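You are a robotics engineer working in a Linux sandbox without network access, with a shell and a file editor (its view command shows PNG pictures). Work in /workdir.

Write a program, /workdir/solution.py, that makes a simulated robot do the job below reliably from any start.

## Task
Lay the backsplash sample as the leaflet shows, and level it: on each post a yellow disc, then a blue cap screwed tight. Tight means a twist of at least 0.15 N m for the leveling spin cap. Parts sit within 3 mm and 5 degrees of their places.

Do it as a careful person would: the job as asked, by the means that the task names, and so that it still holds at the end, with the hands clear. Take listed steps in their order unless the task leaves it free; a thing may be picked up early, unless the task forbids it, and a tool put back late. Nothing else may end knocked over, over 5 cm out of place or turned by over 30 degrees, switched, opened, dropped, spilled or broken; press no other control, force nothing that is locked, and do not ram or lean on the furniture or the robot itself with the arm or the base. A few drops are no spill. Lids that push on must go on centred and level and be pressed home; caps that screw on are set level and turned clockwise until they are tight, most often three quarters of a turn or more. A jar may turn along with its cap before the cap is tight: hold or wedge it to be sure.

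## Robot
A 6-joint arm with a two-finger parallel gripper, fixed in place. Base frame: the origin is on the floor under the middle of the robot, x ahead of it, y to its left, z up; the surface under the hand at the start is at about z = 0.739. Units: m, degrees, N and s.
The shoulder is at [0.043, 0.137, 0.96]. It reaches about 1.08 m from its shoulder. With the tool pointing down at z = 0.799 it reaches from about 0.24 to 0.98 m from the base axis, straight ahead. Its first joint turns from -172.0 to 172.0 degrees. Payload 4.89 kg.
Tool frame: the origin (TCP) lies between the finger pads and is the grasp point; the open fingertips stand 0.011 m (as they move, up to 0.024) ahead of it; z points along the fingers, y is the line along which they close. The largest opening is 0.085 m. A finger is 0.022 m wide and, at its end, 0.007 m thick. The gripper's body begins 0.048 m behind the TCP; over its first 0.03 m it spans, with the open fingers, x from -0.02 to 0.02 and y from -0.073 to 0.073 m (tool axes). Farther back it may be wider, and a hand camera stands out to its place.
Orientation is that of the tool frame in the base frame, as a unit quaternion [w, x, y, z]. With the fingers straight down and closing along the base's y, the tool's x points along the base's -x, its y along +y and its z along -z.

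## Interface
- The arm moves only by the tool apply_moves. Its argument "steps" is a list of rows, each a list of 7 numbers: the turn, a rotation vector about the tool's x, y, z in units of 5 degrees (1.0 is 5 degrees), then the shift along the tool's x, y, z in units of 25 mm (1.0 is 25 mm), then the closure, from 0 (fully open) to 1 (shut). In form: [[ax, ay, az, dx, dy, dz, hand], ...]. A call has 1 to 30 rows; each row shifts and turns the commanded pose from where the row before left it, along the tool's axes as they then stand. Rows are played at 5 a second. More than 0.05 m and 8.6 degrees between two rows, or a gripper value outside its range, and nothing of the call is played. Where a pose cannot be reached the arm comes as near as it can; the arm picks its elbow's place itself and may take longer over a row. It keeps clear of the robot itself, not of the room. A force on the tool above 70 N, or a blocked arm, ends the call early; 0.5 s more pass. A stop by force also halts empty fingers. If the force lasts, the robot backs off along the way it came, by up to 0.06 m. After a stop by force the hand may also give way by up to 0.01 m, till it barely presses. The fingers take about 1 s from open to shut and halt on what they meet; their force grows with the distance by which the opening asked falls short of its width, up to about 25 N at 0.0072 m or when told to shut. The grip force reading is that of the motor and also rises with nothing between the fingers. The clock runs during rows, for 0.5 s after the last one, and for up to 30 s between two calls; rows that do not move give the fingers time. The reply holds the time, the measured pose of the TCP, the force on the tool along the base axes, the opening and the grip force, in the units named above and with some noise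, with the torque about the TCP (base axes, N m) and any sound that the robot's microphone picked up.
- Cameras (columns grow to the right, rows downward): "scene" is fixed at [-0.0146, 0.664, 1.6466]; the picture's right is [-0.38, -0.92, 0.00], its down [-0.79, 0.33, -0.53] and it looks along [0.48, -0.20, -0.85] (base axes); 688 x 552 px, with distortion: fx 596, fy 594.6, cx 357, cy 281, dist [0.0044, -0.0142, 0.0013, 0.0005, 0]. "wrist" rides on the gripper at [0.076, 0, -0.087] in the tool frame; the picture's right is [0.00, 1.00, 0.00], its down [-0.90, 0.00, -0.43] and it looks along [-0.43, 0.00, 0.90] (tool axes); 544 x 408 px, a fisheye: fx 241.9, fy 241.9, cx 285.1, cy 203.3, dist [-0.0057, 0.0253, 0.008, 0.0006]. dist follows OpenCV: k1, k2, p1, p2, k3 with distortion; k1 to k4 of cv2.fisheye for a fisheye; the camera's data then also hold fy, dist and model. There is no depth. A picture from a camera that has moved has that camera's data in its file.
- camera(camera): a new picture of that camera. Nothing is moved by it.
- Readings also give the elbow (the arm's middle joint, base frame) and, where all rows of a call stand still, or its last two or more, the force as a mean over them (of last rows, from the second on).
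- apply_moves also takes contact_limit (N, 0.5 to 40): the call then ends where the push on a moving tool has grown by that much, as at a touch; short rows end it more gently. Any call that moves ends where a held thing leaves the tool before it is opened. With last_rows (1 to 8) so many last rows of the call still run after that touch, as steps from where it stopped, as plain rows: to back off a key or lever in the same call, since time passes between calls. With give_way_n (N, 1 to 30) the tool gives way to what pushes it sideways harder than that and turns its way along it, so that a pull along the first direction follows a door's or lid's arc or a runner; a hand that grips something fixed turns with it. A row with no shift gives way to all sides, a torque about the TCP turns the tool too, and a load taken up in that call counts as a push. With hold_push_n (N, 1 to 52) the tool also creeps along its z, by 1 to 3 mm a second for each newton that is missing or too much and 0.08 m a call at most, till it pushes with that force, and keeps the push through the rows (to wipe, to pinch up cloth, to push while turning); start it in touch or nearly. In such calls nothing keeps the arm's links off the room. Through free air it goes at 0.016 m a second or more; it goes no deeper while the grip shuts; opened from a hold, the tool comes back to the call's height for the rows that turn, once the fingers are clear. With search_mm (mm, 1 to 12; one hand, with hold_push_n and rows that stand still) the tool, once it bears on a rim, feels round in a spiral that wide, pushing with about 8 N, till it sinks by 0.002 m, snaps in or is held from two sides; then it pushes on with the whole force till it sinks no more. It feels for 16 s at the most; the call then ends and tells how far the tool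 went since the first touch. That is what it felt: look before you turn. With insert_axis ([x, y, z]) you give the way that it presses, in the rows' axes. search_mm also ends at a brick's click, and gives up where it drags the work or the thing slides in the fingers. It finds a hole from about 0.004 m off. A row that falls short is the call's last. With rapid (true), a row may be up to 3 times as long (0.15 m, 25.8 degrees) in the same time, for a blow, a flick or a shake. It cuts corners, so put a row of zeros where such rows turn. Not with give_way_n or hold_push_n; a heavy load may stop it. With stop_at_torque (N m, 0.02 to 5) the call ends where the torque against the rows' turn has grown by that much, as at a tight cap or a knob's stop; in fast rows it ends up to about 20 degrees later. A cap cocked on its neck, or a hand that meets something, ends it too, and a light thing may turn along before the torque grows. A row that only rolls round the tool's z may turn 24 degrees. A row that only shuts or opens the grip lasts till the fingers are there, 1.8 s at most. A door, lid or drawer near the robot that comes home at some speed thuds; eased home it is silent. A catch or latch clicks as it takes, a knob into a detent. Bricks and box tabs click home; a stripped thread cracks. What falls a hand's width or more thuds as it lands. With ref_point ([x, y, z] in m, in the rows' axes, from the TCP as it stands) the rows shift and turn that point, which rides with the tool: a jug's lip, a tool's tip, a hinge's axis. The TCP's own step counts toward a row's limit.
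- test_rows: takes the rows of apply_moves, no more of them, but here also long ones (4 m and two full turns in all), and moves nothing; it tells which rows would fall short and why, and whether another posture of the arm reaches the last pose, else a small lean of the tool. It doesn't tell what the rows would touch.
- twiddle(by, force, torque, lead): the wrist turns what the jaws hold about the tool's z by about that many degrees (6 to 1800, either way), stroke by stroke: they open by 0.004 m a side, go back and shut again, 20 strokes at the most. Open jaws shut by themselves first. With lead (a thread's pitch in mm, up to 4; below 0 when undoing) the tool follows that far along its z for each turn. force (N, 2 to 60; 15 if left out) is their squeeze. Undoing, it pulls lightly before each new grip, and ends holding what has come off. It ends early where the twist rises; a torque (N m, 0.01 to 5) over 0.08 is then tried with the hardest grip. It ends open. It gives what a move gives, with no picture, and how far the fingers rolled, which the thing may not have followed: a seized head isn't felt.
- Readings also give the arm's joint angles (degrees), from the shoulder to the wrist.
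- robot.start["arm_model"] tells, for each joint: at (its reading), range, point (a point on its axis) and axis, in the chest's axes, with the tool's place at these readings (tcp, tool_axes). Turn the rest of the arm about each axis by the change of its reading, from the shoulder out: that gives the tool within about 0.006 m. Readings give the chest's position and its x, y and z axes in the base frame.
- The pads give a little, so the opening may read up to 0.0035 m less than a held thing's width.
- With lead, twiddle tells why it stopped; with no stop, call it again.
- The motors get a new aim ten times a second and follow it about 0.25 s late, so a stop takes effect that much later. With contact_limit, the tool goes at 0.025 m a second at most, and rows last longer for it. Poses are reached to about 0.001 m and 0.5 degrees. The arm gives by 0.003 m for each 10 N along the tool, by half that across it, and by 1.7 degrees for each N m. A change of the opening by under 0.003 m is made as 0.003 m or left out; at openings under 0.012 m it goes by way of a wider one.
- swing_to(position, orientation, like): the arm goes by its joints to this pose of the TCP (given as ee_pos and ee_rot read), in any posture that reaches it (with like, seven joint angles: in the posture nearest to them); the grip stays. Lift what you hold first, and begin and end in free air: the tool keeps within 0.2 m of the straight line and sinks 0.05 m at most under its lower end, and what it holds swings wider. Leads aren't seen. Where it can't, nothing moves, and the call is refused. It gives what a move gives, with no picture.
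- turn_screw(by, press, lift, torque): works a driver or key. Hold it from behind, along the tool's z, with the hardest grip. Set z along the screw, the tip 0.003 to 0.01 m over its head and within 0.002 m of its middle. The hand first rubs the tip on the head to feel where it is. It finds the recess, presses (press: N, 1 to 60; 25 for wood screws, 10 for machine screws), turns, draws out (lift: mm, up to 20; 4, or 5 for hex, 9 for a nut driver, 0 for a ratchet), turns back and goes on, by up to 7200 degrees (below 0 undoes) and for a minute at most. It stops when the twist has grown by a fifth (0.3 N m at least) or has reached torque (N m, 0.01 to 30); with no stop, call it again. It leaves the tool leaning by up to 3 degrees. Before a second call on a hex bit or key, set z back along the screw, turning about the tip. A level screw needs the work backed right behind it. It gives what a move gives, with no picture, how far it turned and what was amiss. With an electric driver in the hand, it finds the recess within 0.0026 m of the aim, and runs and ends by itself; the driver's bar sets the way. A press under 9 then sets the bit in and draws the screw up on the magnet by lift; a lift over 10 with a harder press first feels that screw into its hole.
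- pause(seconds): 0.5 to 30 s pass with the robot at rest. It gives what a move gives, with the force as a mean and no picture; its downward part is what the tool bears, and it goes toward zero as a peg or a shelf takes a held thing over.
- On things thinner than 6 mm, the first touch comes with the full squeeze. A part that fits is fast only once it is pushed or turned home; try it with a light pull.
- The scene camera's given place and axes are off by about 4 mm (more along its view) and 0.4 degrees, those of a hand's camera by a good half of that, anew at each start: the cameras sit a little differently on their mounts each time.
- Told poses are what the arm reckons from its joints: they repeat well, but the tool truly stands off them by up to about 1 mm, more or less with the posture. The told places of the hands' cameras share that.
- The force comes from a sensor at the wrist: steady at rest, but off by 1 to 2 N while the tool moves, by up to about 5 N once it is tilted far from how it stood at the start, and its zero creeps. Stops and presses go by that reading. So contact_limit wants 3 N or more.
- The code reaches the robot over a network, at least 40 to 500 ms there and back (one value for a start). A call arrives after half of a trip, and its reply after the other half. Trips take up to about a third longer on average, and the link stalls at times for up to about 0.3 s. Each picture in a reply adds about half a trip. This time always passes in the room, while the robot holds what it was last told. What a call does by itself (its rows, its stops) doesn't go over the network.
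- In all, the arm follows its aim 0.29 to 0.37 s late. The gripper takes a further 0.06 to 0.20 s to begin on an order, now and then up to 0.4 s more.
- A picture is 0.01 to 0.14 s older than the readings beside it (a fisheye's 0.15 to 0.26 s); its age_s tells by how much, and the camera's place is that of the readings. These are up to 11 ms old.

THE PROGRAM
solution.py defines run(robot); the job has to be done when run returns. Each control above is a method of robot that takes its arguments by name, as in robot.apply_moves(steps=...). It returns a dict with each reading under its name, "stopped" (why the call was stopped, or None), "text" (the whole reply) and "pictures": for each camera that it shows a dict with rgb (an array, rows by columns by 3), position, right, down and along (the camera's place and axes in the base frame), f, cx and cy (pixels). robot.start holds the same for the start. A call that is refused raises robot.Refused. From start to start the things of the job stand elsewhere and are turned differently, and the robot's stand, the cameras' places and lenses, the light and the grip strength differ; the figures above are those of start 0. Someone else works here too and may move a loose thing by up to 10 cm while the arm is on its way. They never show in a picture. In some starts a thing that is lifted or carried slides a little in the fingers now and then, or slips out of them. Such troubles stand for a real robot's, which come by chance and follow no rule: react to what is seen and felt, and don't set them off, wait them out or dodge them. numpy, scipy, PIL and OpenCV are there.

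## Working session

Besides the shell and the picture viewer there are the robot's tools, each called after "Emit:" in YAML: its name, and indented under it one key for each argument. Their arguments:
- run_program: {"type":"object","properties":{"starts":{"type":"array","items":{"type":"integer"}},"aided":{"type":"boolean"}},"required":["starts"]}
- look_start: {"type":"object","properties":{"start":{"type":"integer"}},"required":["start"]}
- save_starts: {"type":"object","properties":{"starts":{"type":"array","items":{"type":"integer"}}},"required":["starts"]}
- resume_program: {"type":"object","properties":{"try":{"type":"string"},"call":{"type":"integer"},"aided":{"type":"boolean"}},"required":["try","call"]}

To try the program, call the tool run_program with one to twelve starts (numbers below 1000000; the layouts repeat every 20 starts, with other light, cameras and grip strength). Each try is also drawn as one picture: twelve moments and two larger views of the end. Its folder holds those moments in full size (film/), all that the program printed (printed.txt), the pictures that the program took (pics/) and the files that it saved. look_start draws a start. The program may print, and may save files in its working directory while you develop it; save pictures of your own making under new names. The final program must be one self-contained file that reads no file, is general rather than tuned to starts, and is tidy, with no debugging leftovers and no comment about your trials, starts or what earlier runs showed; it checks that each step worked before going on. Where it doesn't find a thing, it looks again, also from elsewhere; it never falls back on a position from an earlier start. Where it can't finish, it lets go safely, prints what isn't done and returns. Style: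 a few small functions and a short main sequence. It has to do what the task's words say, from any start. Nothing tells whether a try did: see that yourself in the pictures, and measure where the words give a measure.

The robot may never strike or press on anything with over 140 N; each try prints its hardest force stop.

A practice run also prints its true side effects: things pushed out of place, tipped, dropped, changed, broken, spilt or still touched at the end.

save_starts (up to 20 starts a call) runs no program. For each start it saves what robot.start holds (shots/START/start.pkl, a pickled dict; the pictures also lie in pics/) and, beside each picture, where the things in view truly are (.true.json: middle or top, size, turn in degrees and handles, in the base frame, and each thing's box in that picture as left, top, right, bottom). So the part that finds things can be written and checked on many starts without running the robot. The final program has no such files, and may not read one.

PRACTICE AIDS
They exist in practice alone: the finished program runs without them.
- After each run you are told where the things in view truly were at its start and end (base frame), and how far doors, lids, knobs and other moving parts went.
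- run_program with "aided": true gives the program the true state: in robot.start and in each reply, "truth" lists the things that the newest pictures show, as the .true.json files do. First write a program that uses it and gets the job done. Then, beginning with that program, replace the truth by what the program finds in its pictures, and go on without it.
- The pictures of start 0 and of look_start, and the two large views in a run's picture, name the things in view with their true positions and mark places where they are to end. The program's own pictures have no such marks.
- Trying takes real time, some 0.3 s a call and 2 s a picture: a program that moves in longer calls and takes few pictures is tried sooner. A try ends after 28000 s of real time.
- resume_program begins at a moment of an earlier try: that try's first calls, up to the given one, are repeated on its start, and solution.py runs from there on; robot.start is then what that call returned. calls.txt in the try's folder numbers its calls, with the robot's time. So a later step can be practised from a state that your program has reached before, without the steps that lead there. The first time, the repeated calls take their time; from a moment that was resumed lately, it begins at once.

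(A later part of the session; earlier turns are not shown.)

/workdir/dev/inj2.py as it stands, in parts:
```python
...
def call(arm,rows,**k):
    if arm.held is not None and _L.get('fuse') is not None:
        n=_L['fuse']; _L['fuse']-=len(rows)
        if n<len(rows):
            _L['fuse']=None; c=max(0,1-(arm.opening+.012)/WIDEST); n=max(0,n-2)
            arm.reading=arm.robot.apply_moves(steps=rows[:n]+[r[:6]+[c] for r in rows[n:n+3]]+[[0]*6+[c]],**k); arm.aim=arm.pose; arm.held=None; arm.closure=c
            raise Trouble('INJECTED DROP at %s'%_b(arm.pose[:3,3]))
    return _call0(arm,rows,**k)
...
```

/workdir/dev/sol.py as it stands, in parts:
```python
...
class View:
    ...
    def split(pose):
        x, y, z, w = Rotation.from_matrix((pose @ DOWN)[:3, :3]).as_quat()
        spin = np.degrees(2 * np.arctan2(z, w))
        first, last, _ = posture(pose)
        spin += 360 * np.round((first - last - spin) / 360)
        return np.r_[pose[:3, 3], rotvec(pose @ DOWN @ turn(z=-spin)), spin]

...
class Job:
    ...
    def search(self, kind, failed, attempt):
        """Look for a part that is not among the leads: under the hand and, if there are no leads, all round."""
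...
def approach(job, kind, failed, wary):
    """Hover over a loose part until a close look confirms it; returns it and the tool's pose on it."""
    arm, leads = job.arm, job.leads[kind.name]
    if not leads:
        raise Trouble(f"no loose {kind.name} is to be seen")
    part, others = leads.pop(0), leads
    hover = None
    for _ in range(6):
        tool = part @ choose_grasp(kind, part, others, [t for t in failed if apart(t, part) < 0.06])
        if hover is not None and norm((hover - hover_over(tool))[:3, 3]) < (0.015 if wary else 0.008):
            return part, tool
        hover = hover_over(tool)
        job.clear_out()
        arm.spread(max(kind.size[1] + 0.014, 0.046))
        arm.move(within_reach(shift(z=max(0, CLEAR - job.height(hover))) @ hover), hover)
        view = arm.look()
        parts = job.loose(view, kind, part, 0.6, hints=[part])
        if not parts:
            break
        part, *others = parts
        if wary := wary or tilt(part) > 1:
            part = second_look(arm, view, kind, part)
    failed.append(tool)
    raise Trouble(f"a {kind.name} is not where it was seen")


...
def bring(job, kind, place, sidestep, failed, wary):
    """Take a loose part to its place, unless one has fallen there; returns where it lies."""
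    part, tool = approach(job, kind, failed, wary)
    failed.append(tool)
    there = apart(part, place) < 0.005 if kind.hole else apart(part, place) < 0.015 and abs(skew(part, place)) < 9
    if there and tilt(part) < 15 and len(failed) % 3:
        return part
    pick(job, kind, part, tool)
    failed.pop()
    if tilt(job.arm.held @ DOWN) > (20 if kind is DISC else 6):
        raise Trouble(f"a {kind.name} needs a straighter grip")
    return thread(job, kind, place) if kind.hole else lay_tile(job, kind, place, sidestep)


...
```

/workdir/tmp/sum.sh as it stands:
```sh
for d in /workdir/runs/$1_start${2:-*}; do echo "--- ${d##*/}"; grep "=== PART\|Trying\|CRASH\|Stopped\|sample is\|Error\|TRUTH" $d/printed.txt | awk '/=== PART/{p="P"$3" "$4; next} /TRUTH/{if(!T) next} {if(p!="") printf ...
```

Emit:
run_program:
  starts: [10,13,14,15,17,18]
  aided: true

```text
start 10: the program ran to its end; ended at 1675 s after 932 calls; force stops 0; side effects: none; picture: runs/020_start10/film.png
truly, at the start (base frame, m): slim white tile middle [0.207, 0.567, 0.769], turned -50.0 degrees; slim white tile middle [0.57, 0.14, 0.769], turned -50.0 degrees; green half tile middle [0.672, 0.267, 0.769], turned -50.0 degrees; slim green tile middle [0.268, 0.618, 0.769], turned -50.0 degrees; green half tile middle [0.733, 0.318, 0.769], turned -50.0 degrees; slim white tile middle [0.329, 0.67, 0.769], turned -50.0 degrees; slim white tile middle [0.63, 0.192, 0.769], turned -50.0 degrees; brown liner tile middle [0.378, 0.712, 0.772], turned -50.0 degrees; brown liner tile middle [0.416, 0.745, 0.772], turned -50.0 degrees; glaze shield disc middle [0.137, 0.672, 0.766], turned -50.0 degrees; glaze shield disc middle [0.194, 0.72, 0.766], turned -50.0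 degrees; glaze shield disc middle [0.251, 0.769, 0.766], turned -50.0 degrees; glaze shield disc middle [0.309, 0.817, 0.766], turned -50.0 degrees; leveling spin cap middle [0.674, 0.016, 0.762], turned -166.0 degrees; leveling spin cap middle [0.744, 0.107, 0.767], turned 37.0 degrees; leveling spin cap middle [0.871, 0.204, 0.767], turned 20.0 degrees
truly, at the end (base frame, m): slim white tile middle [0.351, 0.423, 0.773], turned -50.0 degrees; slim white tile middle [0.451, 0.306, 0.773], turned -50.0 degrees; green half tile middle [0.367, 0.486, 0.773], turned -49.0 degrees; slim green tile middle [0.441, 0.398, 0.773], turned -50.0 degrees; green half tile middle [0.516, 0.312, 0.773], turned -50.0 degrees; slim white tile middle [0.432, 0.492, 0.773], turned -50.0 degrees; slim white tile middle [0.531, 0.374, 0.773], turned -50.0 degrees; brown liner tile middle [0.461, 0.516, 0.776], turned 130.0 degrees; brown liner tile middle [0.56, 0.399, 0.776], turned 130.0 degrees; glaze shield disc middle [0.346, 0.469, 0.78], turned -56.0 degrees; glaze shield disc middle [0.436, 0.444, 0.78], turned -132.0 degrees; glaze shield disc middle [0.446, 0.352, 0.78], turned -35.0 degrees; glaze shield disc middle [0.536, 0.328, 0.78], turned -38.0 degrees; leveling spin cap middle [0.446, 0.353, 0.805], turned -83.0 degrees; leveling spin cap middle [0.437, 0.445, 0.805], turned 70.0 degrees; leveling spin cap middle [0.536, 0.328, 0.805], turned -84.0 degrees
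                                                                                                                                                                                                                                                                                                                                                                                                                                                                                                                                                                                                                                                                                                                                                                                                                                                                                                                                                                                                                                                                                                                                                                                                                                                                                                                                                                                                                                                                                                                                                                                                                                                                                                                                                                                                                                                                                                                                                                                                                                                                                                                                                                                                                                                                                                                                                                                                                                                                                                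                                                                                real 2265 s cpu 127

start 13: the program ran to its end; ended at 1242 s after 696 calls; force stops 0; side effects: none; picture: runs/020_start13/film.png
truly, at the start (base frame, m): slim white tile middle [0.214, 0.575, 0.77], turned -45.0 degrees; slim white tile middle [0.613, 0.182, 0.77], turned -45.0 degrees; green half tile middle [0.704, 0.317, 0.77], turned -45.0 degrees; slim green tile middle [0.271, 0.632, 0.77], turned -45.0 degrees; green half tile middle [0.76, 0.374, 0.77], turned -45.0 degrees; slim white tile middle [0.327, 0.689, 0.77], turned -45.0 degrees; slim white tile middle [0.669, 0.239, 0.77], turned -45.0 degrees; brown liner tile middle [0.372, 0.736, 0.773], turned -45.0 degrees; brown liner tile middle [0.407, 0.771, 0.773], turned -45.0 degrees; glaze shield disc middle [0.136, 0.674, 0.767], turned -45.0 degrees; glaze shield disc middle [0.189, 0.727, 0.767], turned -45.0 degrees; glaze shield disc middle [0.241, 0.781, 0.767], turned -45.0 degrees; glaze shield disc middle [0.294, 0.834, 0.767], turned -45.0 degrees; leveling spin cap middle [0.63, 0.052, 0.756], turned 137.0 degrees; leveling spin cap middle [0.845, 0.232, 0.768], turned 63.0 degrees; leveling spin cap middle [0.881, 0.33, 0.768], turned 40.0 degrees
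truly, at the end (base frame, m): slim white tile middle [0.371, 0.445, 0.774], turned -44.0 degrees; slim white tile middle [0.481, 0.338, 0.774], turned -44.0 degrees; green half tile middle [0.382, 0.51, 0.774], turned -44.0 degrees; slim green tile middle [0.463, 0.429, 0.774], turned -44.0 degrees; green half tile middle [0.545, 0.349, 0.774], turned -44.0 degrees; slim white tile middle [0.446, 0.52, 0.774], turned -44.0 degrees; slim white tile middle [0.555, 0.413, 0.774], turned -45.0 degrees; brown liner tile middle [0.472, 0.548, 0.777], turned 135.0 degrees; brown liner tile middle [0.582, 0.44, 0.777], turned 136.0 degrees; glaze shield disc middle [0.363, 0.491, 0.781], turned -45.0 degrees; glaze shield disc middle [0.454, 0.475, 0.781], turned -60.0 degrees; glaze shield disc middle [0.473, 0.384, 0.781], turned -30.0 degrees; glaze shield disc middle [0.564, 0.368, 0.781], turned 29.0 degrees; leveling spin cap middle [0.472, 0.384, 0.806], turned -123.0 degrees; leveling spin cap middle [0.564, 0.368, 0.806], turned 97.0 degrees; leveling spin cap middle [0.455, 0.475, 0.806], turned 61.0 degrees
                                                                                                                                                                                                                                                                                                                                                                                                                                                                                                                                                                                                                                                                                                                                                                                                                                                                                                                                                                                                                                                                                                                                                                                                                                                                                                                   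                                                                                                                                                                                                                                                                                                                                                                                                                                                                                                                                                                                                                                                                                                                                                                                                                                                                                                                                                                                                                                                                                                                                                                                                                                                              real 1760 s cpu 84

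start 14: the program ran to its end; ended at 1376 s after 756 calls; force stops 0; side effects: none; picture: runs/020_start14/film.png
truly, at the start (base frame, m): slim white tile middle [0.298, 0.589, 0.757], turned -51.0 degrees; slim white tile middle [0.652, 0.155, 0.757], turned -51.0 degrees; green half tile middle [0.757, 0.28, 0.757], turned -51.0 degrees; slim green tile middle [0.36, 0.64, 0.757], turned -51.0 degrees; green half tile middle [0.819, 0.33, 0.757], turned -51.0 degrees; slim white tile middle [0.422, 0.69, 0.757], turned -51.0 degrees; slim white tile middle [0.714, 0.206, 0.757], turned -51.0 degrees; brown liner tile middle [0.472, 0.731, 0.76], turned -51.0 degrees; brown liner tile middle [0.511, 0.763, 0.76], turned -51.0 degrees; glaze shield disc middle [0.231, 0.696, 0.754], turned -51.0 degrees; glaze shield disc middle [0.289, 0.743, 0.754], turned -51.0 degrees; glaze shield disc middle [0.347, 0.79, 0.754], turned -51.0 degrees; glaze shield disc middle [0.405, 0.838, 0.754], turned -51.0 degrees; leveling spin cap middle [0.707, 0.059, 0.755], turned 27.0 degrees; leveling spin cap middle [0.801, 0.115, 0.755], turned -51.0 degrees; leveling spin cap middle [0.871, 0.186, 0.755], turned -143.0 degrees
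truly, at the end (base frame, m): slim white tile middle [0.44, 0.443, 0.761], turned -51.0 degrees; slim white tile middle [0.536, 0.324, 0.761], turned -51.0 degrees; green half tile middle [0.456, 0.505, 0.761], turned -51.0 degrees; slim green tile middle [0.529, 0.417, 0.761], turned -51.0 degrees; green half tile middle [0.602, 0.327, 0.761], turned -51.0 degrees; slim white tile middle [0.522, 0.509, 0.761], turned -51.0 degrees; slim white tile middle [0.618, 0.391, 0.761], turned -51.0 degrees; brown liner tile middle [0.647, 0.415, 0.764], turned 129.0 degrees; brown liner tile middle [0.551, 0.533, 0.764], turned -51.0 degrees; glaze shield disc middle [0.436, 0.489, 0.768], turned -41.0 degrees; glaze shield disc middle [0.525, 0.462, 0.768], turned -41.0 degrees; glaze shield disc middle [0.533, 0.37, 0.768], turned -27.0 degrees; glaze shield disc middle [0.623, 0.344, 0.768], turned -41.0 degrees; leveling spin cap middle [0.436, 0.489, 0.781], turned 91.0 degrees; leveling spin cap middle [0.526, 0.463, 0.793], turned -20.0 degrees; leveling spin cap middle [0.533, 0.37, 0.793], turned -74.0 degrees
                                                                                                                                                                                                                                                                                                                                                                                                                                                                                                                                                                                                                                                                                                                                                                                                                                                                                                                                                                                                                                                                                                                                                                                                                                                                                                                  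                                                                                                                                                                                                                                                                                                                                                                                                                                                                                                                                                                                                                                                                                                                                                                                                                                                                                                                                                                                                                                                                                                                                                                                                                                                              real 1916 s cpu 137

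start 15: the program ran to its end; ended at 1232 s after 656 calls; force stops 0; side effects: none; picture: runs/020_start15/film.png
truly, at the start (base frame, m): slim white tile middle [0.269, 0.58, 0.768], turned -50.0 degrees; slim white tile middle [0.626, 0.148, 0.768], turned -50.0 degrees; green half tile middle [0.73, 0.273, 0.768], turned -50.0 degrees; slim green tile middle [0.331, 0.631, 0.768], turned -50.0 degrees; green half tile middle [0.792, 0.324, 0.768], turned -50.0 degrees; slim white tile middle [0.393, 0.682, 0.768], turned -50.0 degrees; slim white tile middle [0.687, 0.199, 0.768], turned -50.0 degrees; brown liner tile middle [0.443, 0.723, 0.771], turned -50.0 degrees; brown liner tile middle [0.482, 0.755, 0.771], turned -50.0 degrees; glaze shield disc middle [0.201, 0.686, 0.765], turned -50.0 degrees; glaze shield disc middle [0.259, 0.733, 0.765], turned -50.0 degrees; glaze shield disc middle [0.317, 0.781, 0.765], turned -50.0 degrees; glaze shield disc middle [0.375, 0.829, 0.765], turned -50.0 degrees; leveling spin cap middle [0.608, 0.026, 0.754], turned 140.0 degrees; leveling spin cap middle [0.799, 0.223, 0.766], turned -120.0 degrees; leveling spin cap middle [0.89, 0.232, 0.766], turned 161.0 degrees
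truly, at the end (base frame, m): slim white tile middle [0.412, 0.433, 0.772], turned -50.0 degrees; slim white tile middle [0.509, 0.315, 0.772], turned -50.0 degrees; green half tile middle [0.429, 0.496, 0.772], turned -51.0 degrees; slim green tile middle [0.502, 0.408, 0.772], turned -50.0 degrees; green half tile middle [0.574, 0.32, 0.772], turned -50.0 degrees; slim white tile middle [0.493, 0.501, 0.772], turned -51.0 degrees; slim white tile middle [0.591, 0.382, 0.772], turned -51.0 degrees; brown liner tile middle [0.523, 0.525, 0.775], turned 130.0 degrees; brown liner tile middle [0.621, 0.407, 0.775], turned 129.0 degrees; glaze shield disc middle [0.408, 0.48, 0.779], turned -57.0 degrees; glaze shield disc middle [0.497, 0.454, 0.779], turned -35.0 degrees; glaze shield disc middle [0.506, 0.362, 0.779], turned -40.0 degrees; glaze shield disc middle [0.595, 0.336, 0.779], turned -39.0 degrees; leveling spin cap middle [0.595, 0.336, 0.804], turned 91.0 degrees; leveling spin cap middle [0.408, 0.48, 0.792], turned -56.0 degrees; leveling spin cap middle [0.498, 0.454, 0.804], turned -149.0 degrees
                                                                                                                                                                                                                                                                                                                                                                                                                                                                                                                                                                                                                                                                                                                                                                                                                                                                                                                                                                                                                                                                                                                                                                                                                                                                                                                 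                                                                                                                                                                                                                                                                                                                                                                                                                                                                                                                                                                                                                                                                                                                                                                                                                                                                                                                                                                                                                                                                                                                                                                                                                                                               real 1710 s cpu 105

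start 17: the program ran to its end; ended at 964 s after 560 calls; force stops 0; side effects: none; picture: runs/020_start17/film.png
truly, at the start (base frame, m): slim white tile middle [0.114, 0.583, 0.759], turned -38.0 degrees; slim white tile middle [0.554, 0.236, 0.759], turned -38.0 degrees; green half tile middle [0.63, 0.38, 0.759], turned -38.0 degrees; slim green tile middle [0.164, 0.646, 0.759], turned -38.0 degrees; green half tile middle [0.679, 0.443, 0.759], turned -38.0 degrees; slim white tile middle [0.214, 0.708, 0.759], turned -38.0 degrees; slim white tile middle [0.604, 0.299, 0.759], turned -38.0 degrees; brown liner tile middle [0.254, 0.759, 0.762], turned -38.0 degrees; brown liner tile middle [0.285, 0.799, 0.762], turned -38.0 degrees; glaze shield disc middle [0.026, 0.672, 0.756], turned -38.0 degrees; glaze shield disc middle [0.072, 0.731, 0.756], turned -38.0 degrees; glaze shield disc middle [0.119, 0.79, 0.756], turned -38.0 degrees; glaze shield disc middle [0.165, 0.849, 0.756], turned -38.0 degrees; leveling spin cap middle [0.592, 0.123, 0.745], turned -159.0 degrees; leveling spin cap middle [0.752, 0.283, 0.757], turned -9.0 degrees; leveling spin cap middle [0.798, 0.432, 0.753], turned 62.0 degrees
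truly, at the end (base frame, m): slim white tile middle [0.285, 0.47, 0.763], turned -38.0 degrees; slim white tile middle [0.405, 0.375, 0.763], turned -38.0 degrees; green half tile middle [0.287, 0.535, 0.763], turned -38.0 degrees; slim green tile middle [0.378, 0.464, 0.763], turned -38.0 degrees; green half tile middle [0.468, 0.393, 0.763], turned -38.0 degrees; slim white tile middle [0.35, 0.553, 0.763], turned -38.0 degrees; slim white tile middle [0.471, 0.458, 0.763], turned -39.0 degrees; brown liner tile middle [0.374, 0.583, 0.766], turned 142.0 degrees; brown liner tile middle [0.494, 0.488, 0.766], turned 142.0 degrees; glaze shield disc middle [0.271, 0.514, 0.77], turned -31.0 degrees; glaze shield disc middle [0.364, 0.507, 0.77], turned -23.0 degrees; glaze shield disc middle [0.391, 0.419, 0.77], turned -29.0 degrees; glaze shield disc middle [0.484, 0.413, 0.77], turned -24.0 degrees; leveling spin cap middle [0.271, 0.514, 0.783], turned -84.0 degrees; leveling spin cap middle [0.391, 0.42, 0.795], turned 58.0 degrees; leveling spin cap middle [0.484, 0.413, 0.795], turned 87.0 degrees
                                                                                                                                                                                                                                                                                                                                                                                                                                                                                                                                                                                                                                                                                                                                                                                                                                                                                                                                                                                                                                                                                                                                                                                                                                                                                                                       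                                                                                                                                                                                                                                                                                                                                                                                                                                                                                                                                                                                                                                                                                                                                                                                                                                                                                                                                                                                                                                                                                                                                                                                                                                                          real 1378 s cpu 59

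start 18: the program ran to its end; ended at 1092 s after 642 calls; force stops 0; side effects: none; picture: runs/020_start18/film.png
truly, at the start (base frame, m): slim white tile middle [0.238, 0.601, 0.762], turned -51.0 degrees; slim white tile middle [0.587, 0.163, 0.762], turned -51.0 degrees; green half tile middle [0.694, 0.286, 0.762], turned -51.0 degrees; slim green tile middle [0.301, 0.65, 0.762], turned -51.0 degrees; green half tile middle [0.756, 0.336, 0.762], turned -51.0 degrees; slim white tile middle [0.363, 0.7, 0.762], turned -51.0 degrees; slim white tile middle [0.65, 0.212, 0.762], turned -51.0 degrees; brown liner tile middle [0.414, 0.741, 0.765], turned -51.0 degrees; brown liner tile middle [0.453, 0.772, 0.765], turned -51.0 degrees; glaze shield disc middle [0.172, 0.708, 0.759], turned -51.0 degrees; glaze shield disc middle [0.231, 0.754, 0.759], turned -51.0 degrees; glaze shield disc middle [0.289, 0.801, 0.759], turned -51.0 degrees; glaze shield disc middle [0.348, 0.848, 0.759], turned -51.0 degrees; leveling spin cap middle [0.568, 0.058, 0.748], turned 3.0 degrees; leveling spin cap middle [0.735, 0.121, 0.76], turned -51.0 degrees; leveling spin cap middle [0.757, 0.202, 0.76], turned 84.0 degrees
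truly, at the end (base frame, m): slim white tile middle [0.378, 0.452, 0.766], turned -51.0 degrees; slim white tile middle [0.474, 0.333, 0.766], turned -51.0 degrees; green half tile middle [0.396, 0.515, 0.766], turned -52.0 degrees; slim green tile middle [0.467, 0.425, 0.766], turned -52.0 degrees; green half tile middle [0.539, 0.335, 0.766], turned -51.0 degrees; slim white tile middle [0.461, 0.518, 0.766], turned -51.0 degrees; slim white tile middle [0.557, 0.398, 0.766], turned -52.0 degrees; brown liner tile middle [0.491, 0.542, 0.769], turned 128.0 degrees; brown liner tile middle [0.586, 0.422, 0.769], turned 129.0 degrees; glaze shield disc middle [0.374, 0.499, 0.773], turned -60.0 degrees; glaze shield disc middle [0.464, 0.472, 0.773], turned -48.0 degrees; glaze shield disc middle [0.47, 0.378, 0.773], turned -41.0 degrees; glaze shield disc middle [0.559, 0.351, 0.773], turned -41.0 degrees; leveling spin cap middle [0.56, 0.352, 0.798], turned 39.0 degrees; leveling spin cap middle [0.464, 0.471, 0.798], turned -3.0 degrees; leveling spin cap middle [0.375, 0.499, 0.786], turned 148.0 degrees
                                                                                                                                                                                                                                                                                                                                                                                                                                                                                                                                                                                                                                                                                                                                                                                                                                                                                                                                                                                                                                                                                                                                                                                                                                                                                                                  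                                                                                                                                                                                                                                                                                                                                                                                                                                                                                                                                                                                                                                                                                                                                                                                                                                                                                                                                                                                                                                                                                                                                                                                                                                                               real 1546 s cpu 84
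```

```bash
cd /workdir && mkdir -p bak/dev_020 && cp dev/s[1-4]*.py bak/dev_020/ && sh tmp/sum.sh 020 | sed 's/INJECTED //; s/ at \[.*//; s/needs a straighter grip/REGRIP/; s/is not where it was seen/NOTTHERE/' | awk '/^(P|---)/{printf "\n%s",$0; next}{printf "; %s",$0}' | grep -v ": DROP$"; for d in runs/020*; do grep "=== DONE liner\|=== DONE cap" $d/printed.txt | grep -o "truetilt [0-9]*" | tr '\n' ' '; echo; done
```

```text
--- 020_start10
P3 green: DROP; a green tile does not lie flat in its pocket
P7 liner: EDGE; a liner NOTTHERE; a liner REGRIP
P8 liner: EDGE; WRONG WAY; the liner is not in the fingers as it should be; a liner NOTTHERE; 3 a liner REGRIP; 2 a liner NOTTHERE; a liner REGRIP
P14 cap: TUMBLE
P16 cap: TUMBLE; 6 a cap NOTTHERE; 2 a cap REGRIP; The sample is laid and its caps are tight.
--- 020_start13
P1 white: a part slipped out of the fingers
P7 liner: EDGE; 2 a liner REGRIP
P8 liner: EDGE; WRONG WAY; the liner is not in the fingers as it should be; the arm fell short of its aim; a liner REGRIP
P10 disc: DROP; a part slipped out of the fingers
P14 cap: TUMBLE
P16 cap: TUMBLE; The sample is laid and its caps are tight.
--- 020_start14
P7 liner: EDGE; something is in the fingers' way at a liner; 3 a liner NOTTHERE
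P8 liner: a liner NOTTHERE; 2 a liner NOTTHERE; something is in the fingers' way at a liner; the arm fell short of its aim; WRONG WAY; the liner is not in the fingers as it should be; a liner REGRIP
P14 cap: TUMBLE
P16 cap: TUMBLE; 2 a cap NOTTHERE; a cap REGRIP; a cap NOTTHERE; a cap REGRIP; The sample is laid and its caps are tight.
--- 020_start15
P7 liner: EDGE; a liner REGRIP; a liner NOTTHERE; a part slipped out of the fingers
P8 liner: EDGE; WRONG WAY; a part slipped out of the fingers; 4 a liner REGRIP
P14 cap: TUMBLE
P15 cap: a cap REGRIP
P16 cap: TUMBLE; a cap REGRIP; The sample is laid and its caps are tight.
--- 020_start17
P4 half: a part slipped out of the fingers
P7 liner: EDGE; a liner REGRIP
P8 liner: EDGE; WRONG WAY; the fingers missed a liner; a liner REGRIP
P14 cap: TUMBLE
P16 cap: TUMBLE; The sample is laid and its caps are tight.
--- 020_start18
P2 half: a part slipped out of the fingers
P6 white: DROP; a white tile NOTTHERE
P7 liner: EDGE; a part slipped out of the fingers; a liner REGRIP
P8 liner: EDGE; something is in the fingers' way at a liner; WRONG WAY; a liner REGRIP
P14 cap: TUMBLE
P16 cap: TUMBLE; The sample is laid and its caps are tight.
truetilt 0 truetilt 0 truetilt 0 truetilt 0 truetilt 0 
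truetilt 0 truetilt 0 truetilt 0 truetilt 0 truetilt 0 truetilt 0 
truetilt 0 truetilt 0 truetilt 0 truetilt 0 truetilt 0 
truetilt 0 truetilt 0 truetilt 0 truetilt 0 truetilt 0 
truetilt 0 truetilt 0 truetilt 0 truetilt 0 truetilt 0 
truetilt 0 truetilt 0 truetilt 0 truetilt 0 truetilt 0 
```

```bash
cd /workdir && cat tmp/part.sh; sh tmp/part.sh 020 10 16 | cut -c1-170 | head -70
```

```text
sed -n "/=== PART $3 /,/=== DONE/p" /workdir/runs/$1_start$2/printed.txt | grep -v "rise/move\|pick/move\|settle\|approach/move\|look_at/move\|tighten" | awk '/^  view/{v=$2; n=0; next} /fit loose/{n++; if(n>1) next} /^    fit/{sub(/^    fit/,"v"v)} {print}' | sed 's/  */ /g; s/STOP stopped in row [0-9]*: the force.*/TOUCH/; s/ Tz [-0-9.]*//' | cut -c1-150
=== PART 16 cap [114.8 15. 36. ] call 690
 GRASP rel 0 lean 0 [ 5.43 35.43 0.74]
v162 loose q=0.97 cap at [427.3 189.8 -1.8] tilt 0.0 ERR [ 0.8 0.2 -0.1] truetilt 0
 GRASP rel 0 lean 0 [ 5.35 35.35 0.73]
v163 loose q=0.96 cap at [427. 189.5 -1.3] tilt 0.0 ERR [ 0.5 -0.1 0.4] truetilt 0
 GRASP rel 0 lean 0 [ 5.36 35.36 0.73]
 #698 1328s pick/pick/feel [427.3 189.4 18.4] F [-0.2, 0.2, 0.5] op 0.046 0.1 
 #700 1332s pick/pick/grip [427.3 189.4 20.4] F [0.6, 0.5, 1.0] op 0.0264 19.8 
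v164 look_in_hand q=0.98 cap at [427.3 189.6 59.9] tilt 0.2 ERR [0. 0.7 0.6] truetilt 0
 HELD [-0.02 0.18 10.77] zaxis [0.27 0. ] yaw -0.00
 #704 1340s pick/release/grip [ 278.9 -199.3 100.2] F [1.0, -0.1, 1.3] op 0.0568 0.1 {'heard': 'thud'}
Trying again: INJECTED TUMBLE
v165 loose q=0.96 cap at [ 152.5 -217.7 -0.5] tilt 17.5 ERR [ 2. -0.1 13.2] truetilt 180
 TRUTH [150, -218, -14]/-18/180 FOUND [156, -218, 10]/17
 GRASP rel 0 lean 18 [-7.11 51.58 0.27]
v166 loose q=0.94 cap at [ 149.8 -217. 3.7] tilt 8.6 ERR [-0.7 0.6 17.4] truetilt 180
 #709 1350s approach/second_look/move [ 149.8 -266.8 88.6] F [0.9, -0.3, -0.4] op 0.0464 0.0 
 SECOND cap at [ 149.9 -217. 3.5] tilt 8.6 ERR [-0.6 0.6 17.2] truetilt 180
 GRASP rel 0 lean 9 [10.78 69.45 0.24]
v168 loose q=0.96 cap at [ 150.7 -217.4 -13.4] tilt 178.5 ERR [0.2 0.2 0.3] truetilt 180
 #713 1355s approach/second_look/move [ 131.9 -264.6 94.5] F [-0.3, 1.2, 0.2] op 0.0464 0.1 
 SECOND cap at [ 151. -217.4 -13.6] tilt 178.5 ERR [0.5 0.2 0.1] truetilt 180
 GRASP rel 132 lean 47 [-13.46 21.78 0.37]
v170 loose q=0.89 cap at [ 153.4 -217.1 3.6] tilt 11.1 ERR [ 2.9 0.5 17.3] truetilt 180
 #717 1360s approach/second_look/move [ 162.1 -261.5 59.5] F [1.4, -0.2, 1.8] op 0.0464 0.0 
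 SECOND cap at [ 153.4 -217.1 3.7] tilt 11.1 ERR [ 2.9 0.5 17.4] truetilt 180
 GRASP rel 0 lean 11 [-1.68 41.4 0.27]
v172 loose q=0.95 cap at [ 149.4 -217.5 3. ] tilt 11.4 ERR [-1.1 0.1 16.7] truetilt 180
 #722 1367s approach/second_look/move [ 147.4 -263.6 94.4] F [0.3, 0.4, 0.8] op 0.0464 0.0 
 SECOND cap at [ 149.5 -217.5 2.7] tilt 11.4 ERR [-1. 0.1 16.4] truetilt 180
 GRASP rel 0 lean 11 [11.7 54.08 0.23]
v174 loose q=0.97 cap at [ 150.1 -217.8 -12.7] tilt 178.2 ERR [-0.4 -0.2 1. ] truetilt 180
 #726 1372s approach/second_look/move [ 129.3 -266.8 93.7] F [-0.3, 0.8, 0.0] op 0.0464 0.1 
 SECOND cap at [ 150.8 -217.7 -13.5] tilt 178.2 ERR [ 0.3 -0.1 0.2] truetilt 180
 GRASP rel 132 lean 46 [-12.96 21.41 0.37]
v176 loose q=0.93 cap at [ 153.7 -217.1 3.6] tilt 11.7 ERR [ 3.2 0.5 17.3] truetilt 180
 #730 1378s approach/second_look/move [ 161.6 -261.5 59.4] F [1.0, 0.3, 1.4] op 0.0464 0.0 
 SECOND cap at [ 153.7 -217.1 3.7] tilt 11.7 ERR [ 3.2 0.5 17.4] truetilt 180
Trying again: a cap is not where it was seen
v178 loose q=0.98 cap at [ 151.1 -219.6 1.8] tilt 13.8 ERR [ 0.6 -2. 15.5] truetilt 180
 TRUTH [150, -218, -14]/-18/180 FOUND [151, -222, 12]/13
 GRASP rel 4 lean 10 [ -1.05 -45.62 0.19]
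v179 loose q=0.97 cap at [ 151. -217.3 -13.6] tilt 178.4 ERR [0.5 0.3 0.1] truetilt 180
 #737 1388s approach/second_look/move [ 138. -274.5 92.1] F [0.0, -0.2, 0.1] op 0.0464 0.1 
 SECOND cap at [ 151. -216.8 -14.6] tilt 178.4 ERR [ 0.5 0.8 -0.9] truetilt 180
 GRASP rel 132 lean 46 [ 18.07 -18.64 0.45]
v181 loose q=0.91 cap at [ 150.9 -215.6 2.3] tilt 12.0 ERR [ 0.4 2. 16. ] truetilt 180
 #741 1394s approach/second_look/move [ 137.4 -237.6 58. ] F [-0.2, 1.5, 2.0] op 0.0464 0.0 
 SECOND cap at [ 150.9 -215.5 2.6] tilt 12.0 ERR [ 0.4 2.1 16.3] truetilt 180
 GRASP rel 0 lean 12 [ 9.28 -34.3 0.3 ]
v183 loose q=0.97 cap at [ 151.1 -219.2 2.6] tilt 12.8 ERR [ 0.6 -1.6 16.3] truetilt 180
 #746 1400s approach/second_look/move [ 137.4 -255.4 93.3] F [0.7, -0.1, 0.4] op 0.0464 0.1 
 SECOND cap at [ 151.1 -219. 1.4] tilt 12.9 ERR [ 0.6 -1.4 15.1] truetilt 180
 GRASP rel 4 lean 9 [ -0.81 -43.91 0.2 ]
v185 loose q=0.95 cap at [ 151.1 -217.4 -13.9] tilt 178.5 ERR [ 0.6 0.2 -0.2] truetilt 180
 #750 1405s approach/second_look/move [ 138. -273.3 92.2] F [-0.2, -0.4, 0.0] op 0.0464 0.1 
 SECOND cap at [ 151.1 -217.4 -13.8] tilt 178.5 ERR [ 0.6 0.2 -0.1] truetilt 180
 GRASP rel 132 lean 46 [ 17.55 -17.9 0.45]
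v187 loose q=0.90 cap at [ 151.3 -215.4 3. ] tilt 11.5 ERR [ 0.8 2.2 16.7] truetilt 180
 #754 1410s approach/second_look/move [ 137.8 -238.1 59.2] F [-0.2, 1.0, 1.8] op 0.0464 0.0 
 SECOND cap at [ 151.2 -215.3 3.3] tilt 11.5 ERR [ 0.7 2.3 17. ] truetilt 180
 GRASP rel 0 lean 12 [ 8.6 -33.69 0.3 ]
v189 loose q=0.93 cap at [ 151.2 -219.2 2.4] tilt 11.7 ERR [ 0.7 -1.6 16.1] truetilt 180
 #759 1416s approach/second_look/move [ 139.3 -254.4 93.8] F [-0.3, 0.2, 1.1] op 0.0464 0.0 
 SECOND cap at [ 151.2 -219.1 1.8] tilt 11.7 ERR [ 0.7 -1.5 15.5] truetilt 180
Trying again: a cap is not where it was seen
v191 loose q=0.99 cap at [ 150.5 -219.1 2.5] tilt 13.3 ERR [ 0. -1.5 16.2] truetilt 180
 TRUTH [150, -218, -14]/-18/180 FOUND [150, -222, 13]/13
 GRASP rel 4 lean 10 [-0.38 -0.06 0.19]
v192 loose q=0.96 cap at [ 150.9 -217.9 -13.4] tilt 178.0 ERR [ 0.4 -0.3 0.3] truetilt 180
```

```bash
cd /workdir && sh tmp/part.sh 020 10 16 | grep -v "second_look/move" | cut -c1-140 | tail -48 | grep -v "GRASP\|SECOND" | head -30; echo; sh tmp/part.sh 020 15 8 | grep -v "second_look/move\|GRASP\|SECOND\| loose" | cut -c1-140 | sed -n '/WRONG/,$p' | head -50
```

```text
v243 loose q=0.96 cap at [ 151. -219. -0.] tilt 15.6 ERR [ 0.5 -1.4 13.7] truetilt 180
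 TRUTH [150, -218, -14]/-18/180 FOUND [150, -222, 11]/15
v244 loose q=0.97 cap at [ 150.9 -217.5 -13.7] tilt 178.6 ERR [0.4 0.1 0. ] truetilt 180
v246 loose q=0.98 cap at [ 151.1 -217.4 -13.5] tilt 179.6 ERR [0.6 0.2 0.2] truetilt 180
 #885 1590s pick/pick/feel [ 161.3 -206.2 -2. ] F [1.1, 1.0, 2.5] op 0.0464 0.6 TOUCH
 #887 1593s pick/pick/grip [ 162.4 -204.4 0. ] F [1.3, 1.4, 2.8] op 0.0355 19.7 
v248 look_in_hand q=0.88 cap at [ 151.4 -217.6 68.8] tilt 179.6 ERR [0.1 0.6 0.5] truetilt 180
 HELD [-6.56 -0. 28.66] zaxis [-47.91 0.26] yaw 0.12
Trying again: a cap needs a straighter grip
 #890 1601s empty_hand/set_aside/move [ 220.6 -230.2 101.8] F [0.8, 0.0, 0.9] op 0.0008 1.2 STOP stopped in row 23: the held thing left the 
 #891 1603s set_aside/move/grip [ 220.6 -230.2 101.8] F [0.6, 0.2, 0.8] op 0.0108 0.1 
v249 loose q=0.93 cap at [ 331.3 -162. -11.2] tilt 104.6 ERR [ 1.6 0.4 -2.5] truetilt 105
 TRUTH [330, -162, -9]/-51/105 FOUND [324, -170, -14]/104
v250 loose q=0.89 cap at [ 330. -162.6 -8.7] tilt 104.3 ERR [ 0.3 -0.2 0. ] truetilt 105
 #900 1619s pick/pick/feel [ 323.8 -170.1 6.4] F [-0.4, -0.7, -0.7] op 0.046 0.1 
 #902 1622s pick/pick/grip [ 323.8 -170. 8.4] F [-0.6, -0.4, -0.6] op 0.0359 19.7 
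v252 look_in_hand q=0.86 cap at [ 329.7 -163.7 65.5] tilt 104.3 ERR [-0.2 0.2 0.2] truetilt 105
 HELD [ 8.16 0.15 17.5 ] zaxis [84.14 0.18] yaw -0.18
Trying again: a cap needs a straighter grip
 #905 1629s empty_hand/set_aside/move [ 219.3 -229.2 102.1] F [0.4, -1.4, 1.4] op 0.0359 20.0 
 #906 1630s empty_hand/set_aside/move [ 220.1 -229.9 34.6] F [0.4, 0.0, 1.9] op 0.0359 19.8 
 #907 1634s empty_hand/set_aside/feel [ 220.7 -229.8 9.4] F [0.6, -0.5, 1.2] op 0.0359 19.8 TOUCH
 #908 1636s set_aside/release/grip [ 220.6 -229.7 11.3] F [0.6, -0.8, 0.9] op 0.056 0.0 
 #909 1638s empty_hand/set_aside/move [ 241.1 -229.9 32.3] F [0.0, -0.4, 1.4] op 0.056 0.1 
v253 loose q=0.99 cap at [ 220.2 -234.1 -14.2] tilt 0.0 ERR [ 0.2 0.5 -0.5] truetilt 0
 TRUTH [220, -235, -14]/-58/0 FOUND [220, -234, -3]/0
v254 loose q=0.95 cap at [ 220.1 -233.7 -13.7] tilt 0.0 ERR [0.1 0.9 0. ] truetilt 0
 #919 1654s pick/pick/feel [ 220. -233.5 6.2] F [-0.1, -0.4, 1.1] op 0.046 0.0 
 #921 1657s pick/pick/grip [ 220.2 -233.3 8.5] F [-0.4, -0.3, 0.9] op 0.0268 19.8 
v256 look_in_hand q=0.96 cap at [ 219.8 -234.1 59.7] tilt 0.3 ERR [-0.2 0.5 -0.6] truetilt 0

Trying again: INJECTED WRONG WAY
 #298 565s empty_hand/set_aside/move [ 232.7 -199. 96.6] F [0.5, -0.2, -0.3] op 0.0 30.5 STOP stopped in row 12: the held thing left the too
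 #299 567s set_aside/move/grip [ 232.7 -199. 96.5] F [0.5, -0.2, -0.3] op 0.0099 0.1 
 TRUTH [258, -129, 54]/0/90 FOUND [237, -204, -25]/179
 #308 583s pick/pick/feel [ 242.1 -207.2 7.8] F [0.5, 0.2, 0.3] op 0.0324 0.1 
 #310 587s pick/pick/grip [ 242.3 -207.4 8.7] F [0.4, -0.3, 0.4] op 0.0205 37.8 
Trying again: a part slipped out of the fingers
 TRUTH [224, -196, -14]/56/90 FOUND [229, -200, -17]/91
 #321 606s pick/pick/feel [ 226. -192.9 13.4] F [-0.2, -0.2, 0.2] op 0.0271 0.2 
 #323 610s pick/pick/grip [ 226.1 -192.6 14.8] F [-0.2, -0.2, 0.0] op 0.0147 37.6 
v74 look_in_hand q=0.68 liner at [ 224.9 -193.9 56.6] tilt 90.9 ERR [0.6 0.9 3.6] truetilt 90 dyaw -0.6
v74 look_in_hand q=0.68 liner at [ 224.8 -193.9 56.6] tilt 90.9 ERR [0.5 0.9 3.6] truetilt 90 dyaw -0.5
 HELD [ 0.95 -7.51 25.56] zaxis [ 0.01 -89.99] yaw 0.01
Trying again: a liner needs a straighter grip
 #326 618s empty_hand/set_aside/move [ 219.4 -229.9 101.8] F [0.7, -0.4, -1.3] op 0.0147 38.0 
 #327 619s empty_hand/set_aside/move [ 220.1 -230.1 30.4] F [0.5, -0.8, -0.8] op 0.0147 37.4 
 #328 622s empty_hand/set_aside/feel [ 219.4 -230.3 11. ] F [0.4, -0.5, -0.9] op 0.0147 37.7 TOUCH
 #329 624s set_aside/release/grip [ 217.6 -230.1 13.1] F [0.5, -0.6, -0.4] op 0.0212 0.1 
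 #330 627s empty_hand/set_aside/move [ 245.5 -230.2 14. ] F [0.4, -0.4, -0.2] op 0.0212 0.0 
 TRUTH [191, -229, -14]/-86/90 FOUND [183, -230, -18]/83
 #340 650s pick/pick/feel [ 192.3 -224.3 9.8] F [-0.5, -0.1, 0.1] op 0.0271 0.1 
 #342 653s pick/pick/grip [ 192.3 -224.3 9.9] F [-0.4, 0.2, 0.2] op 0.0152 37.6 
v78 look_in_hand q=0.75 liner at [ 191.3 -224.7 57.9] tilt 88.3 ERR [-0.1 5.2 -1.1] truetilt 89 dyaw 0.9
v78 look_in_hand q=0.78 liner at [ 191.4 -229.5 53. ] tilt 88.3 ERR [ 0. 0.4 -6. ] truetilt 89 dyaw 1.0
 HELD [-0.79 7.53 24.81] zaxis [ 0.33 89.67] yaw 0.33
Trying again: a liner needs a straighter grip
 #345 658s empty_hand/set_aside/move [ 220.4 -230.2 102.1] F [0.3, -0.6, -1.1] op 0.0147 37.8 
 #346 659s empty_hand/set_aside/move [ 219.2 -230. 30.1] F [0.3, -0.5, -0.7] op 0.0147 37.4 
 #347 662s empty_hand/set_aside/feel [ 219.6 -230.2 8. ] F [0.6, -0.4, 0.9] op 0.0147 37.9 TOUCH
 #348 664s set_aside/release/grip [ 217.4 -229.7 10. ] F [0.5, -0.5, -0.1] op 0.0212 0.0 
 #349 667s empty_hand/set_aside/move [ 245.9 -230.3 12.9] F [0.0, -0.2, -0.2] op 0.0212 0.0 
 TRUTH [192, -234, -14]/87/90 FOUND [184, -234, -16]/83
 #359 687s pick/pick/feel [ 194. -230.4 14.5] F [-0.4, -0.2, 0.6] op 0.0271 0.0 
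 #361 690s pick/pick/grip [ 194. -230.5 14.6] F [-0.6, 0.0, 0.2] op 0.0152 37.9 
v82 look_in_hand q=0.66 liner at [ 192.3 -233.3 57.5] tilt 85.8 ERR [0.5 0.8 3.5] truetilt 89 dyaw 0.4
v82 look_in_hand q=0.74 liner at [ 191.9 -233.9 52.4] tilt 85.8 ERR [ 0.1 0.2 -1.6] truetilt 89 dyaw 0.8
 HELD [ 1.32 7.47 24.92] zaxis [ 0.23 89.77] yaw 0.23
Trying again: a liner needs a straighter grip
 #364 694s empty_hand/set_aside/move [ 220.1 -229.7 101.9] F [0.2, -0.5, -1.5] op 0.0152 37.7 
 #365 696s empty_hand/set_aside/move [ 219.6 -230. 30.6] F [0.5, -0.7, -0.5] op 0.0152 37.4 
 #366 699s empty_hand/set_aside/feel [ 220.2 -230.1 11.3] F [0.4, -0.8, -0.2] op 0.0152 38.2 TOUCH
 #367 701s set_aside/release/grip [ 218.9 -230.4 13.4] F [0.5, -0.7, -0.3] op 0.0212 0.1 
 #368 704s empty_hand/set_aside/move [ 246.9 -230.4 14.5] F [0.2, -0.3, 0.0] op 0.0212 0.0 
 TRUTH [192, -232, -14]/85/90 FOUND [186, -230, -14]/90
 #379 725s pick/pick/feel [ 192.2 -229.2 12.9] F [-0.6, -0.1, 0.2] op 0.0269 0.1 
 #381 728s pick/pick/grip [ 192.3 -229.2 13. ] F [-0.1, 0.5, 1.1] op 0.0152 37.9 
v86 look_in_hand q=0.77 liner at [ 193.1 -230.7 57.2] tilt 91.8 ERR [0.8 1.2 2.2] truetilt 90 dyaw -0.1
v86 look_in_hand q=0.75 liner at [ 193.1 -231. 57.2] tilt 91.8 ERR [0.8 0.9 2.2] truetilt 90 dyaw 0.1
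 HELD [ 0.11 7.14 24.82] zaxis [ 0.34 89.66] yaw -0.34
Trying again: a liner needs a straighter grip
```

```bash
cd /workdir && python3 - <<'EOF'
import re,glob
for f in sorted(glob.glob('runs/020*/printed.txt')):
    L=open(f).read().split('\n'); kind=None
    for i,l in enumerate(L):
        if l.startswith('=== PART'): kind=l.split()[3]
        if 'pick/pick/grip' in l: g=l
        if 'TRUTH' in l: tr=l
        if 'HELD' in l: h=l
        if kind=='liner' and 'set_aside/feel' in l:
            nxt=[x for x in L[i:i+40] if 'TRUTH' in x][:1]
            p=lambda s:re.search(r'\[(.*?)\]',s).group(1).split()
            print(f[9:16],'pre',tr.split('FOUND')[0][10:].split(' [')[0],'gripz',p(g)[2],'op',l.split('op ')[1][:11],'held',p(h),'touch',p(l)[2],l.split('F ')[1].split(']')[0],'rel',p(L[i+1])[2],'end',p(L[i+2])[0],'->',re.findall(r'\[\d+, -2\d\d.*?/\S+/\d+',nxt[0].split('FOUND')[0]) if nxt else '')
for f in sorted(glob.glob('runs/019*/printed.txt')):
    L=open(f).read().split('\n')
    for i,l in enumerate(L):
        if l.startswith("STATE (90, 'B'") and 'feel' in L[i-6]: print(L[i-9][22:44],L[i-6][22:44],l[18:80])
EOF
```

```text
start10 pre [261, -134, -15]/0/90 gripz 13.6 op 0.0152 20.2 held ['-1.29', '-6.9', '27.9'] touch 7.3 [1.4, -0.5, 1.4 rel 9.2 end 246.2 -> ['[208, -231, -17]/89/0']
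start10 pre [260, -132, -15]/0/90  gripz 13.4 op 0.0148 19.9 held ['-0.9', '-6.87', '28.31'] touch 8.2 [1.6, -0.1, 1.7 rel 10.2 end 246. -> ['[206, -229, -17]/89/180']
start10 pre [206, -229, -17]/89/180  gripz 7.5 op 0.0207 19.8 held ['-0.9', '-6.87', '28.31'] touch 5.3 [1.4, -1.1, 1.6 rel 7.3 end 246.1 -> ['[204, -230, -15]/-89/90']
start10 pre [204, -230, -15]/-89/90  gripz 13.3 op 0.0152 19.7 held ['0.21', '7.12', '25.01'] touch 9.6 [1.1, -0.8, 0.3 rel 11.5 end 246.9 -> ['[190, -230, -15]/86/90']
start10 pre [190, -230, -15]/86/90  gripz 11.5 op 0.0152 19.9 held ['0.32', '6.9', '23.94'] touch 7.4 [1.5, -1.0, 0.6 rel 10. end 245.9 -> ['[190, -231, -15]/87/90']
start10 pre [190, -231, -15]/87/90  gripz 9.7 op 0.0152 20.1 held ['1.54', '6.78', '25.13'] touch 6.1 [0.8, 0.4, 0.7 rel 8.8 end 247.1 -> 
start10 pre [192, -232, -15]/87/90  gripz 9.5 op 0.0152 20.1 held ['21.1', '6.73', '24.7'] touch 3.8 [1.0, 0.0, 2.7 rel 6.1 end 245.9 -> ['[209, -254, -17]/88/0']
start13 pre [259, -133, -15]/0/90 gripz 15.2 op 0.0152 27.8 held ['-0.93', '-6.86', '28.3'] touch 10.5 [-0.5, 2.6, -0.4 rel 12.6 end 246.5 -> ['[189, -232, -15]/-88/90']
start13 pre [189, -232, -15]/-88/90 gripz 13.5 op 0.0152 27.7 held ['-0.54', '7.38', '24.88'] touch 8.6 [-0.1, 3.1, -0.1 rel 11.5 end 246.1 -> ['[209, -230, -17]/88/0']
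start13 pre [259, -133, -15]/0/90  gripz 15.5 op 0.0152 27.8 held ['-0.54', '-6.48', '28.89'] touch 8.7 [-0.7, 3.2, 0.1 rel 10.7 end 245.7 -> ['[204, -230, -17]/89/180']
start13 pre [204, -230, -17]/89/180  gripz 8.9 op 0.0011 21.3 held ['-0.54', '-6.48', '28.89'] touch 11.6 [1.3, 1.0, 17.0 rel 11.4 end 218.2 -> ['[197, -230, -15]/-89/90']Traceback (most recent call last):
  File "<stdin>", line 12, in <module>
  File "<stdin>", line 11, in <lambda>
AttributeError: 'NoneType' object has no attribute 'group'
```

```bash
cd /workdir && sh tmp/part.sh 020 14 7 | grep -v "second_look/move\|GRASP" | cut -c1-140 | sed -n '/EDGE/,$p' | head -32; sh tmp/part.sh 020 18 6 | grep -v "second_look/move\|GRASP" | cut -c1-140 | sed -n '/DROP/,/not where/p'
```

```text
Trying again: INJECTED EDGE
v45 loose q=0.88 liner at [ 259. -134.9 -10.2] tilt 0.0 ERR [0.4 0.1 4.7] truetilt 90 dyaw -0.3
 TRUTH [259, -135, -15]/0/90 [-280, 193, 3]/0/0 FOUND [259, -135, -3]/0
v46 loose q=0.89 liner at [ 260.1 -133.6 -20.1] tilt 96.3 ERR [ 1.5 1.4 -5.2] truetilt 90 dyaw 0.5
 SECOND liner at [ 260.1 -133.6 -20.1] tilt 96.3 ERR [ 1.5 1.4 -5.2] truetilt 90 dyaw 0.5
 #213 373s pick/pick/feel [ 259. -136.9 9.2] F [-0.5, 0.0, 0.8] op 0.0272 0.1 TOUCH
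 #214 375s pick/work_free/move [ 258.9 -139.4 29.4] F [-1.1, 0.1, -0.1] op 0.0272 0.2 
 #215 377s pick/work_free/grip [ 258.9 -139.4 29.4] F [-0.6, 0.2, -0.3] op 0.0 27.1 
 #216 379s pick/work_free/feel [ 259. -138. 19.8] F [0.0, 0.6, 0.8] op 0.0 27.2 TOUCH
 #217 380s pick/work_free/feel [ 259. -138. 19.7] F [-1.0, 0.6, 5.5] op 0.0 27.9 
 #218 383s pick/work_free/feel [ 258.1 -125.8 19.7] F [-0.5, -0.1, 0.4] op 0.0 27.3 
 #219 386s pick/work_free/feel [ 258.8 -149. 17.1] F [-0.8, 0.6, 0.8] op 0.0 26.8 
 #220 388s pick/work_free/feel [ 259.3 -137.2 20.1] F [-1.4, 1.4, 4.7] op 0.0 26.9 
Trying again: something is in the fingers' way at a liner
v48 loose q=0.91 liner at [ 255.3 -124.5 -13.3] tilt 92.7 ERR [-2.9 -0.1 1.6] truetilt 90 dyaw -1.9
 TRUTH [258, -124, -15]/0/90 [-280, 193, 3]/0/0 FOUND [255, -132, -14]/92
v49 loose q=0.77 liner at [ 267.8 -126.4 -41.4] tilt 88.6 ERR [ 9.6 -2. -26.5] truetilt 90 dyaw -0.8
Trying again: a liner is not where it was seen
v50 loose q=0.85 liner at [ 258.2 -124.7 -8.5] tilt 0.0 ERR [ 0. -0.3 6.4] truetilt 90 dyaw 0.2
 TRUTH [258, -124, -15]/0/90 [-280, 193, 3]/0/0 FOUND [258, -125, -1]/0
v51 loose q=0.67 liner at [ 264.9 -126.8 -35.8] tilt 89.9 ERR [ 6.7 -2.4 -20.9] truetilt 90 dyaw 0.7
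Trying again: a liner is not where it was seen
v52 loose q=0.80 liner at [ 257.7 -125.2 -5.9] tilt 0.0 ERR [-0.5 -0.8 9. ] truetilt 90 dyaw 0.2
 TRUTH [258, -124, -15]/0/90 [-280, 193, 3]/0/0 FOUND [258, -125, 2]/0
v53 loose q=0.64 liner at [ 259.5 -127.7 -10. ] tilt 93.8 ERR [ 1.3 -3.3 4.9] truetilt 90 dyaw 1.0
 SECOND liner at [ 259.2 -125.6 -14.9] tilt 75.0 ERR [ 1. -1.2 0. ] truetilt 90 dyaw 0.0
v55 loose q=0.71 liner at [ 252.2 -122.3 -22.6] tilt 92.3 ERR [-6. 2.1 -7.7] truetilt 90 dyaw -3.4
Trying again: a liner is not where it was seen
v56 loose q=0.95 liner at [ 255.9 -125.1 -10.3] tilt 92.5 ERR [-2.3 -0.7 4.6] truetilt 90 dyaw -1.5
v57 loose q=0.86 liner at [ 257.7 -125.4 -15.2] tilt 12.7 ERR [-0.5 -1. -0.3] truetilt 90 dyaw -1.5
v58 loose q=0.97 liner at [ 258. -124.1 -17.4] tilt 91.9 ERR [-0.2 0.3 -2.5] truetilt 90 dyaw -0.1
 TRUTH [258, -124, -15]/0/90 [-280, 193, 3]/0/0 FOUND 
Trying again: INJECTED DROP at [279.5 -2. 66.6]
v44 loose q=0.99 white tile at [279.9 -2.4 1.4] tilt 0.0 ERR [ 0.1 -0.7 0.4] truetilt 0 dyaw -0.2
 TRUTH [280, -2, 1]/0/0 FOUND [280, -2, 6]/0 [95, -64, 22]/3
v45 loose q=0.83 white tile at [ 77.7 -65.6 10.9] tilt 0.0 ERR [ 1.6 -1.6 5.9] truetilt 0 dyaw -0.3
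Trying again: a white tile is not where it was seen
```

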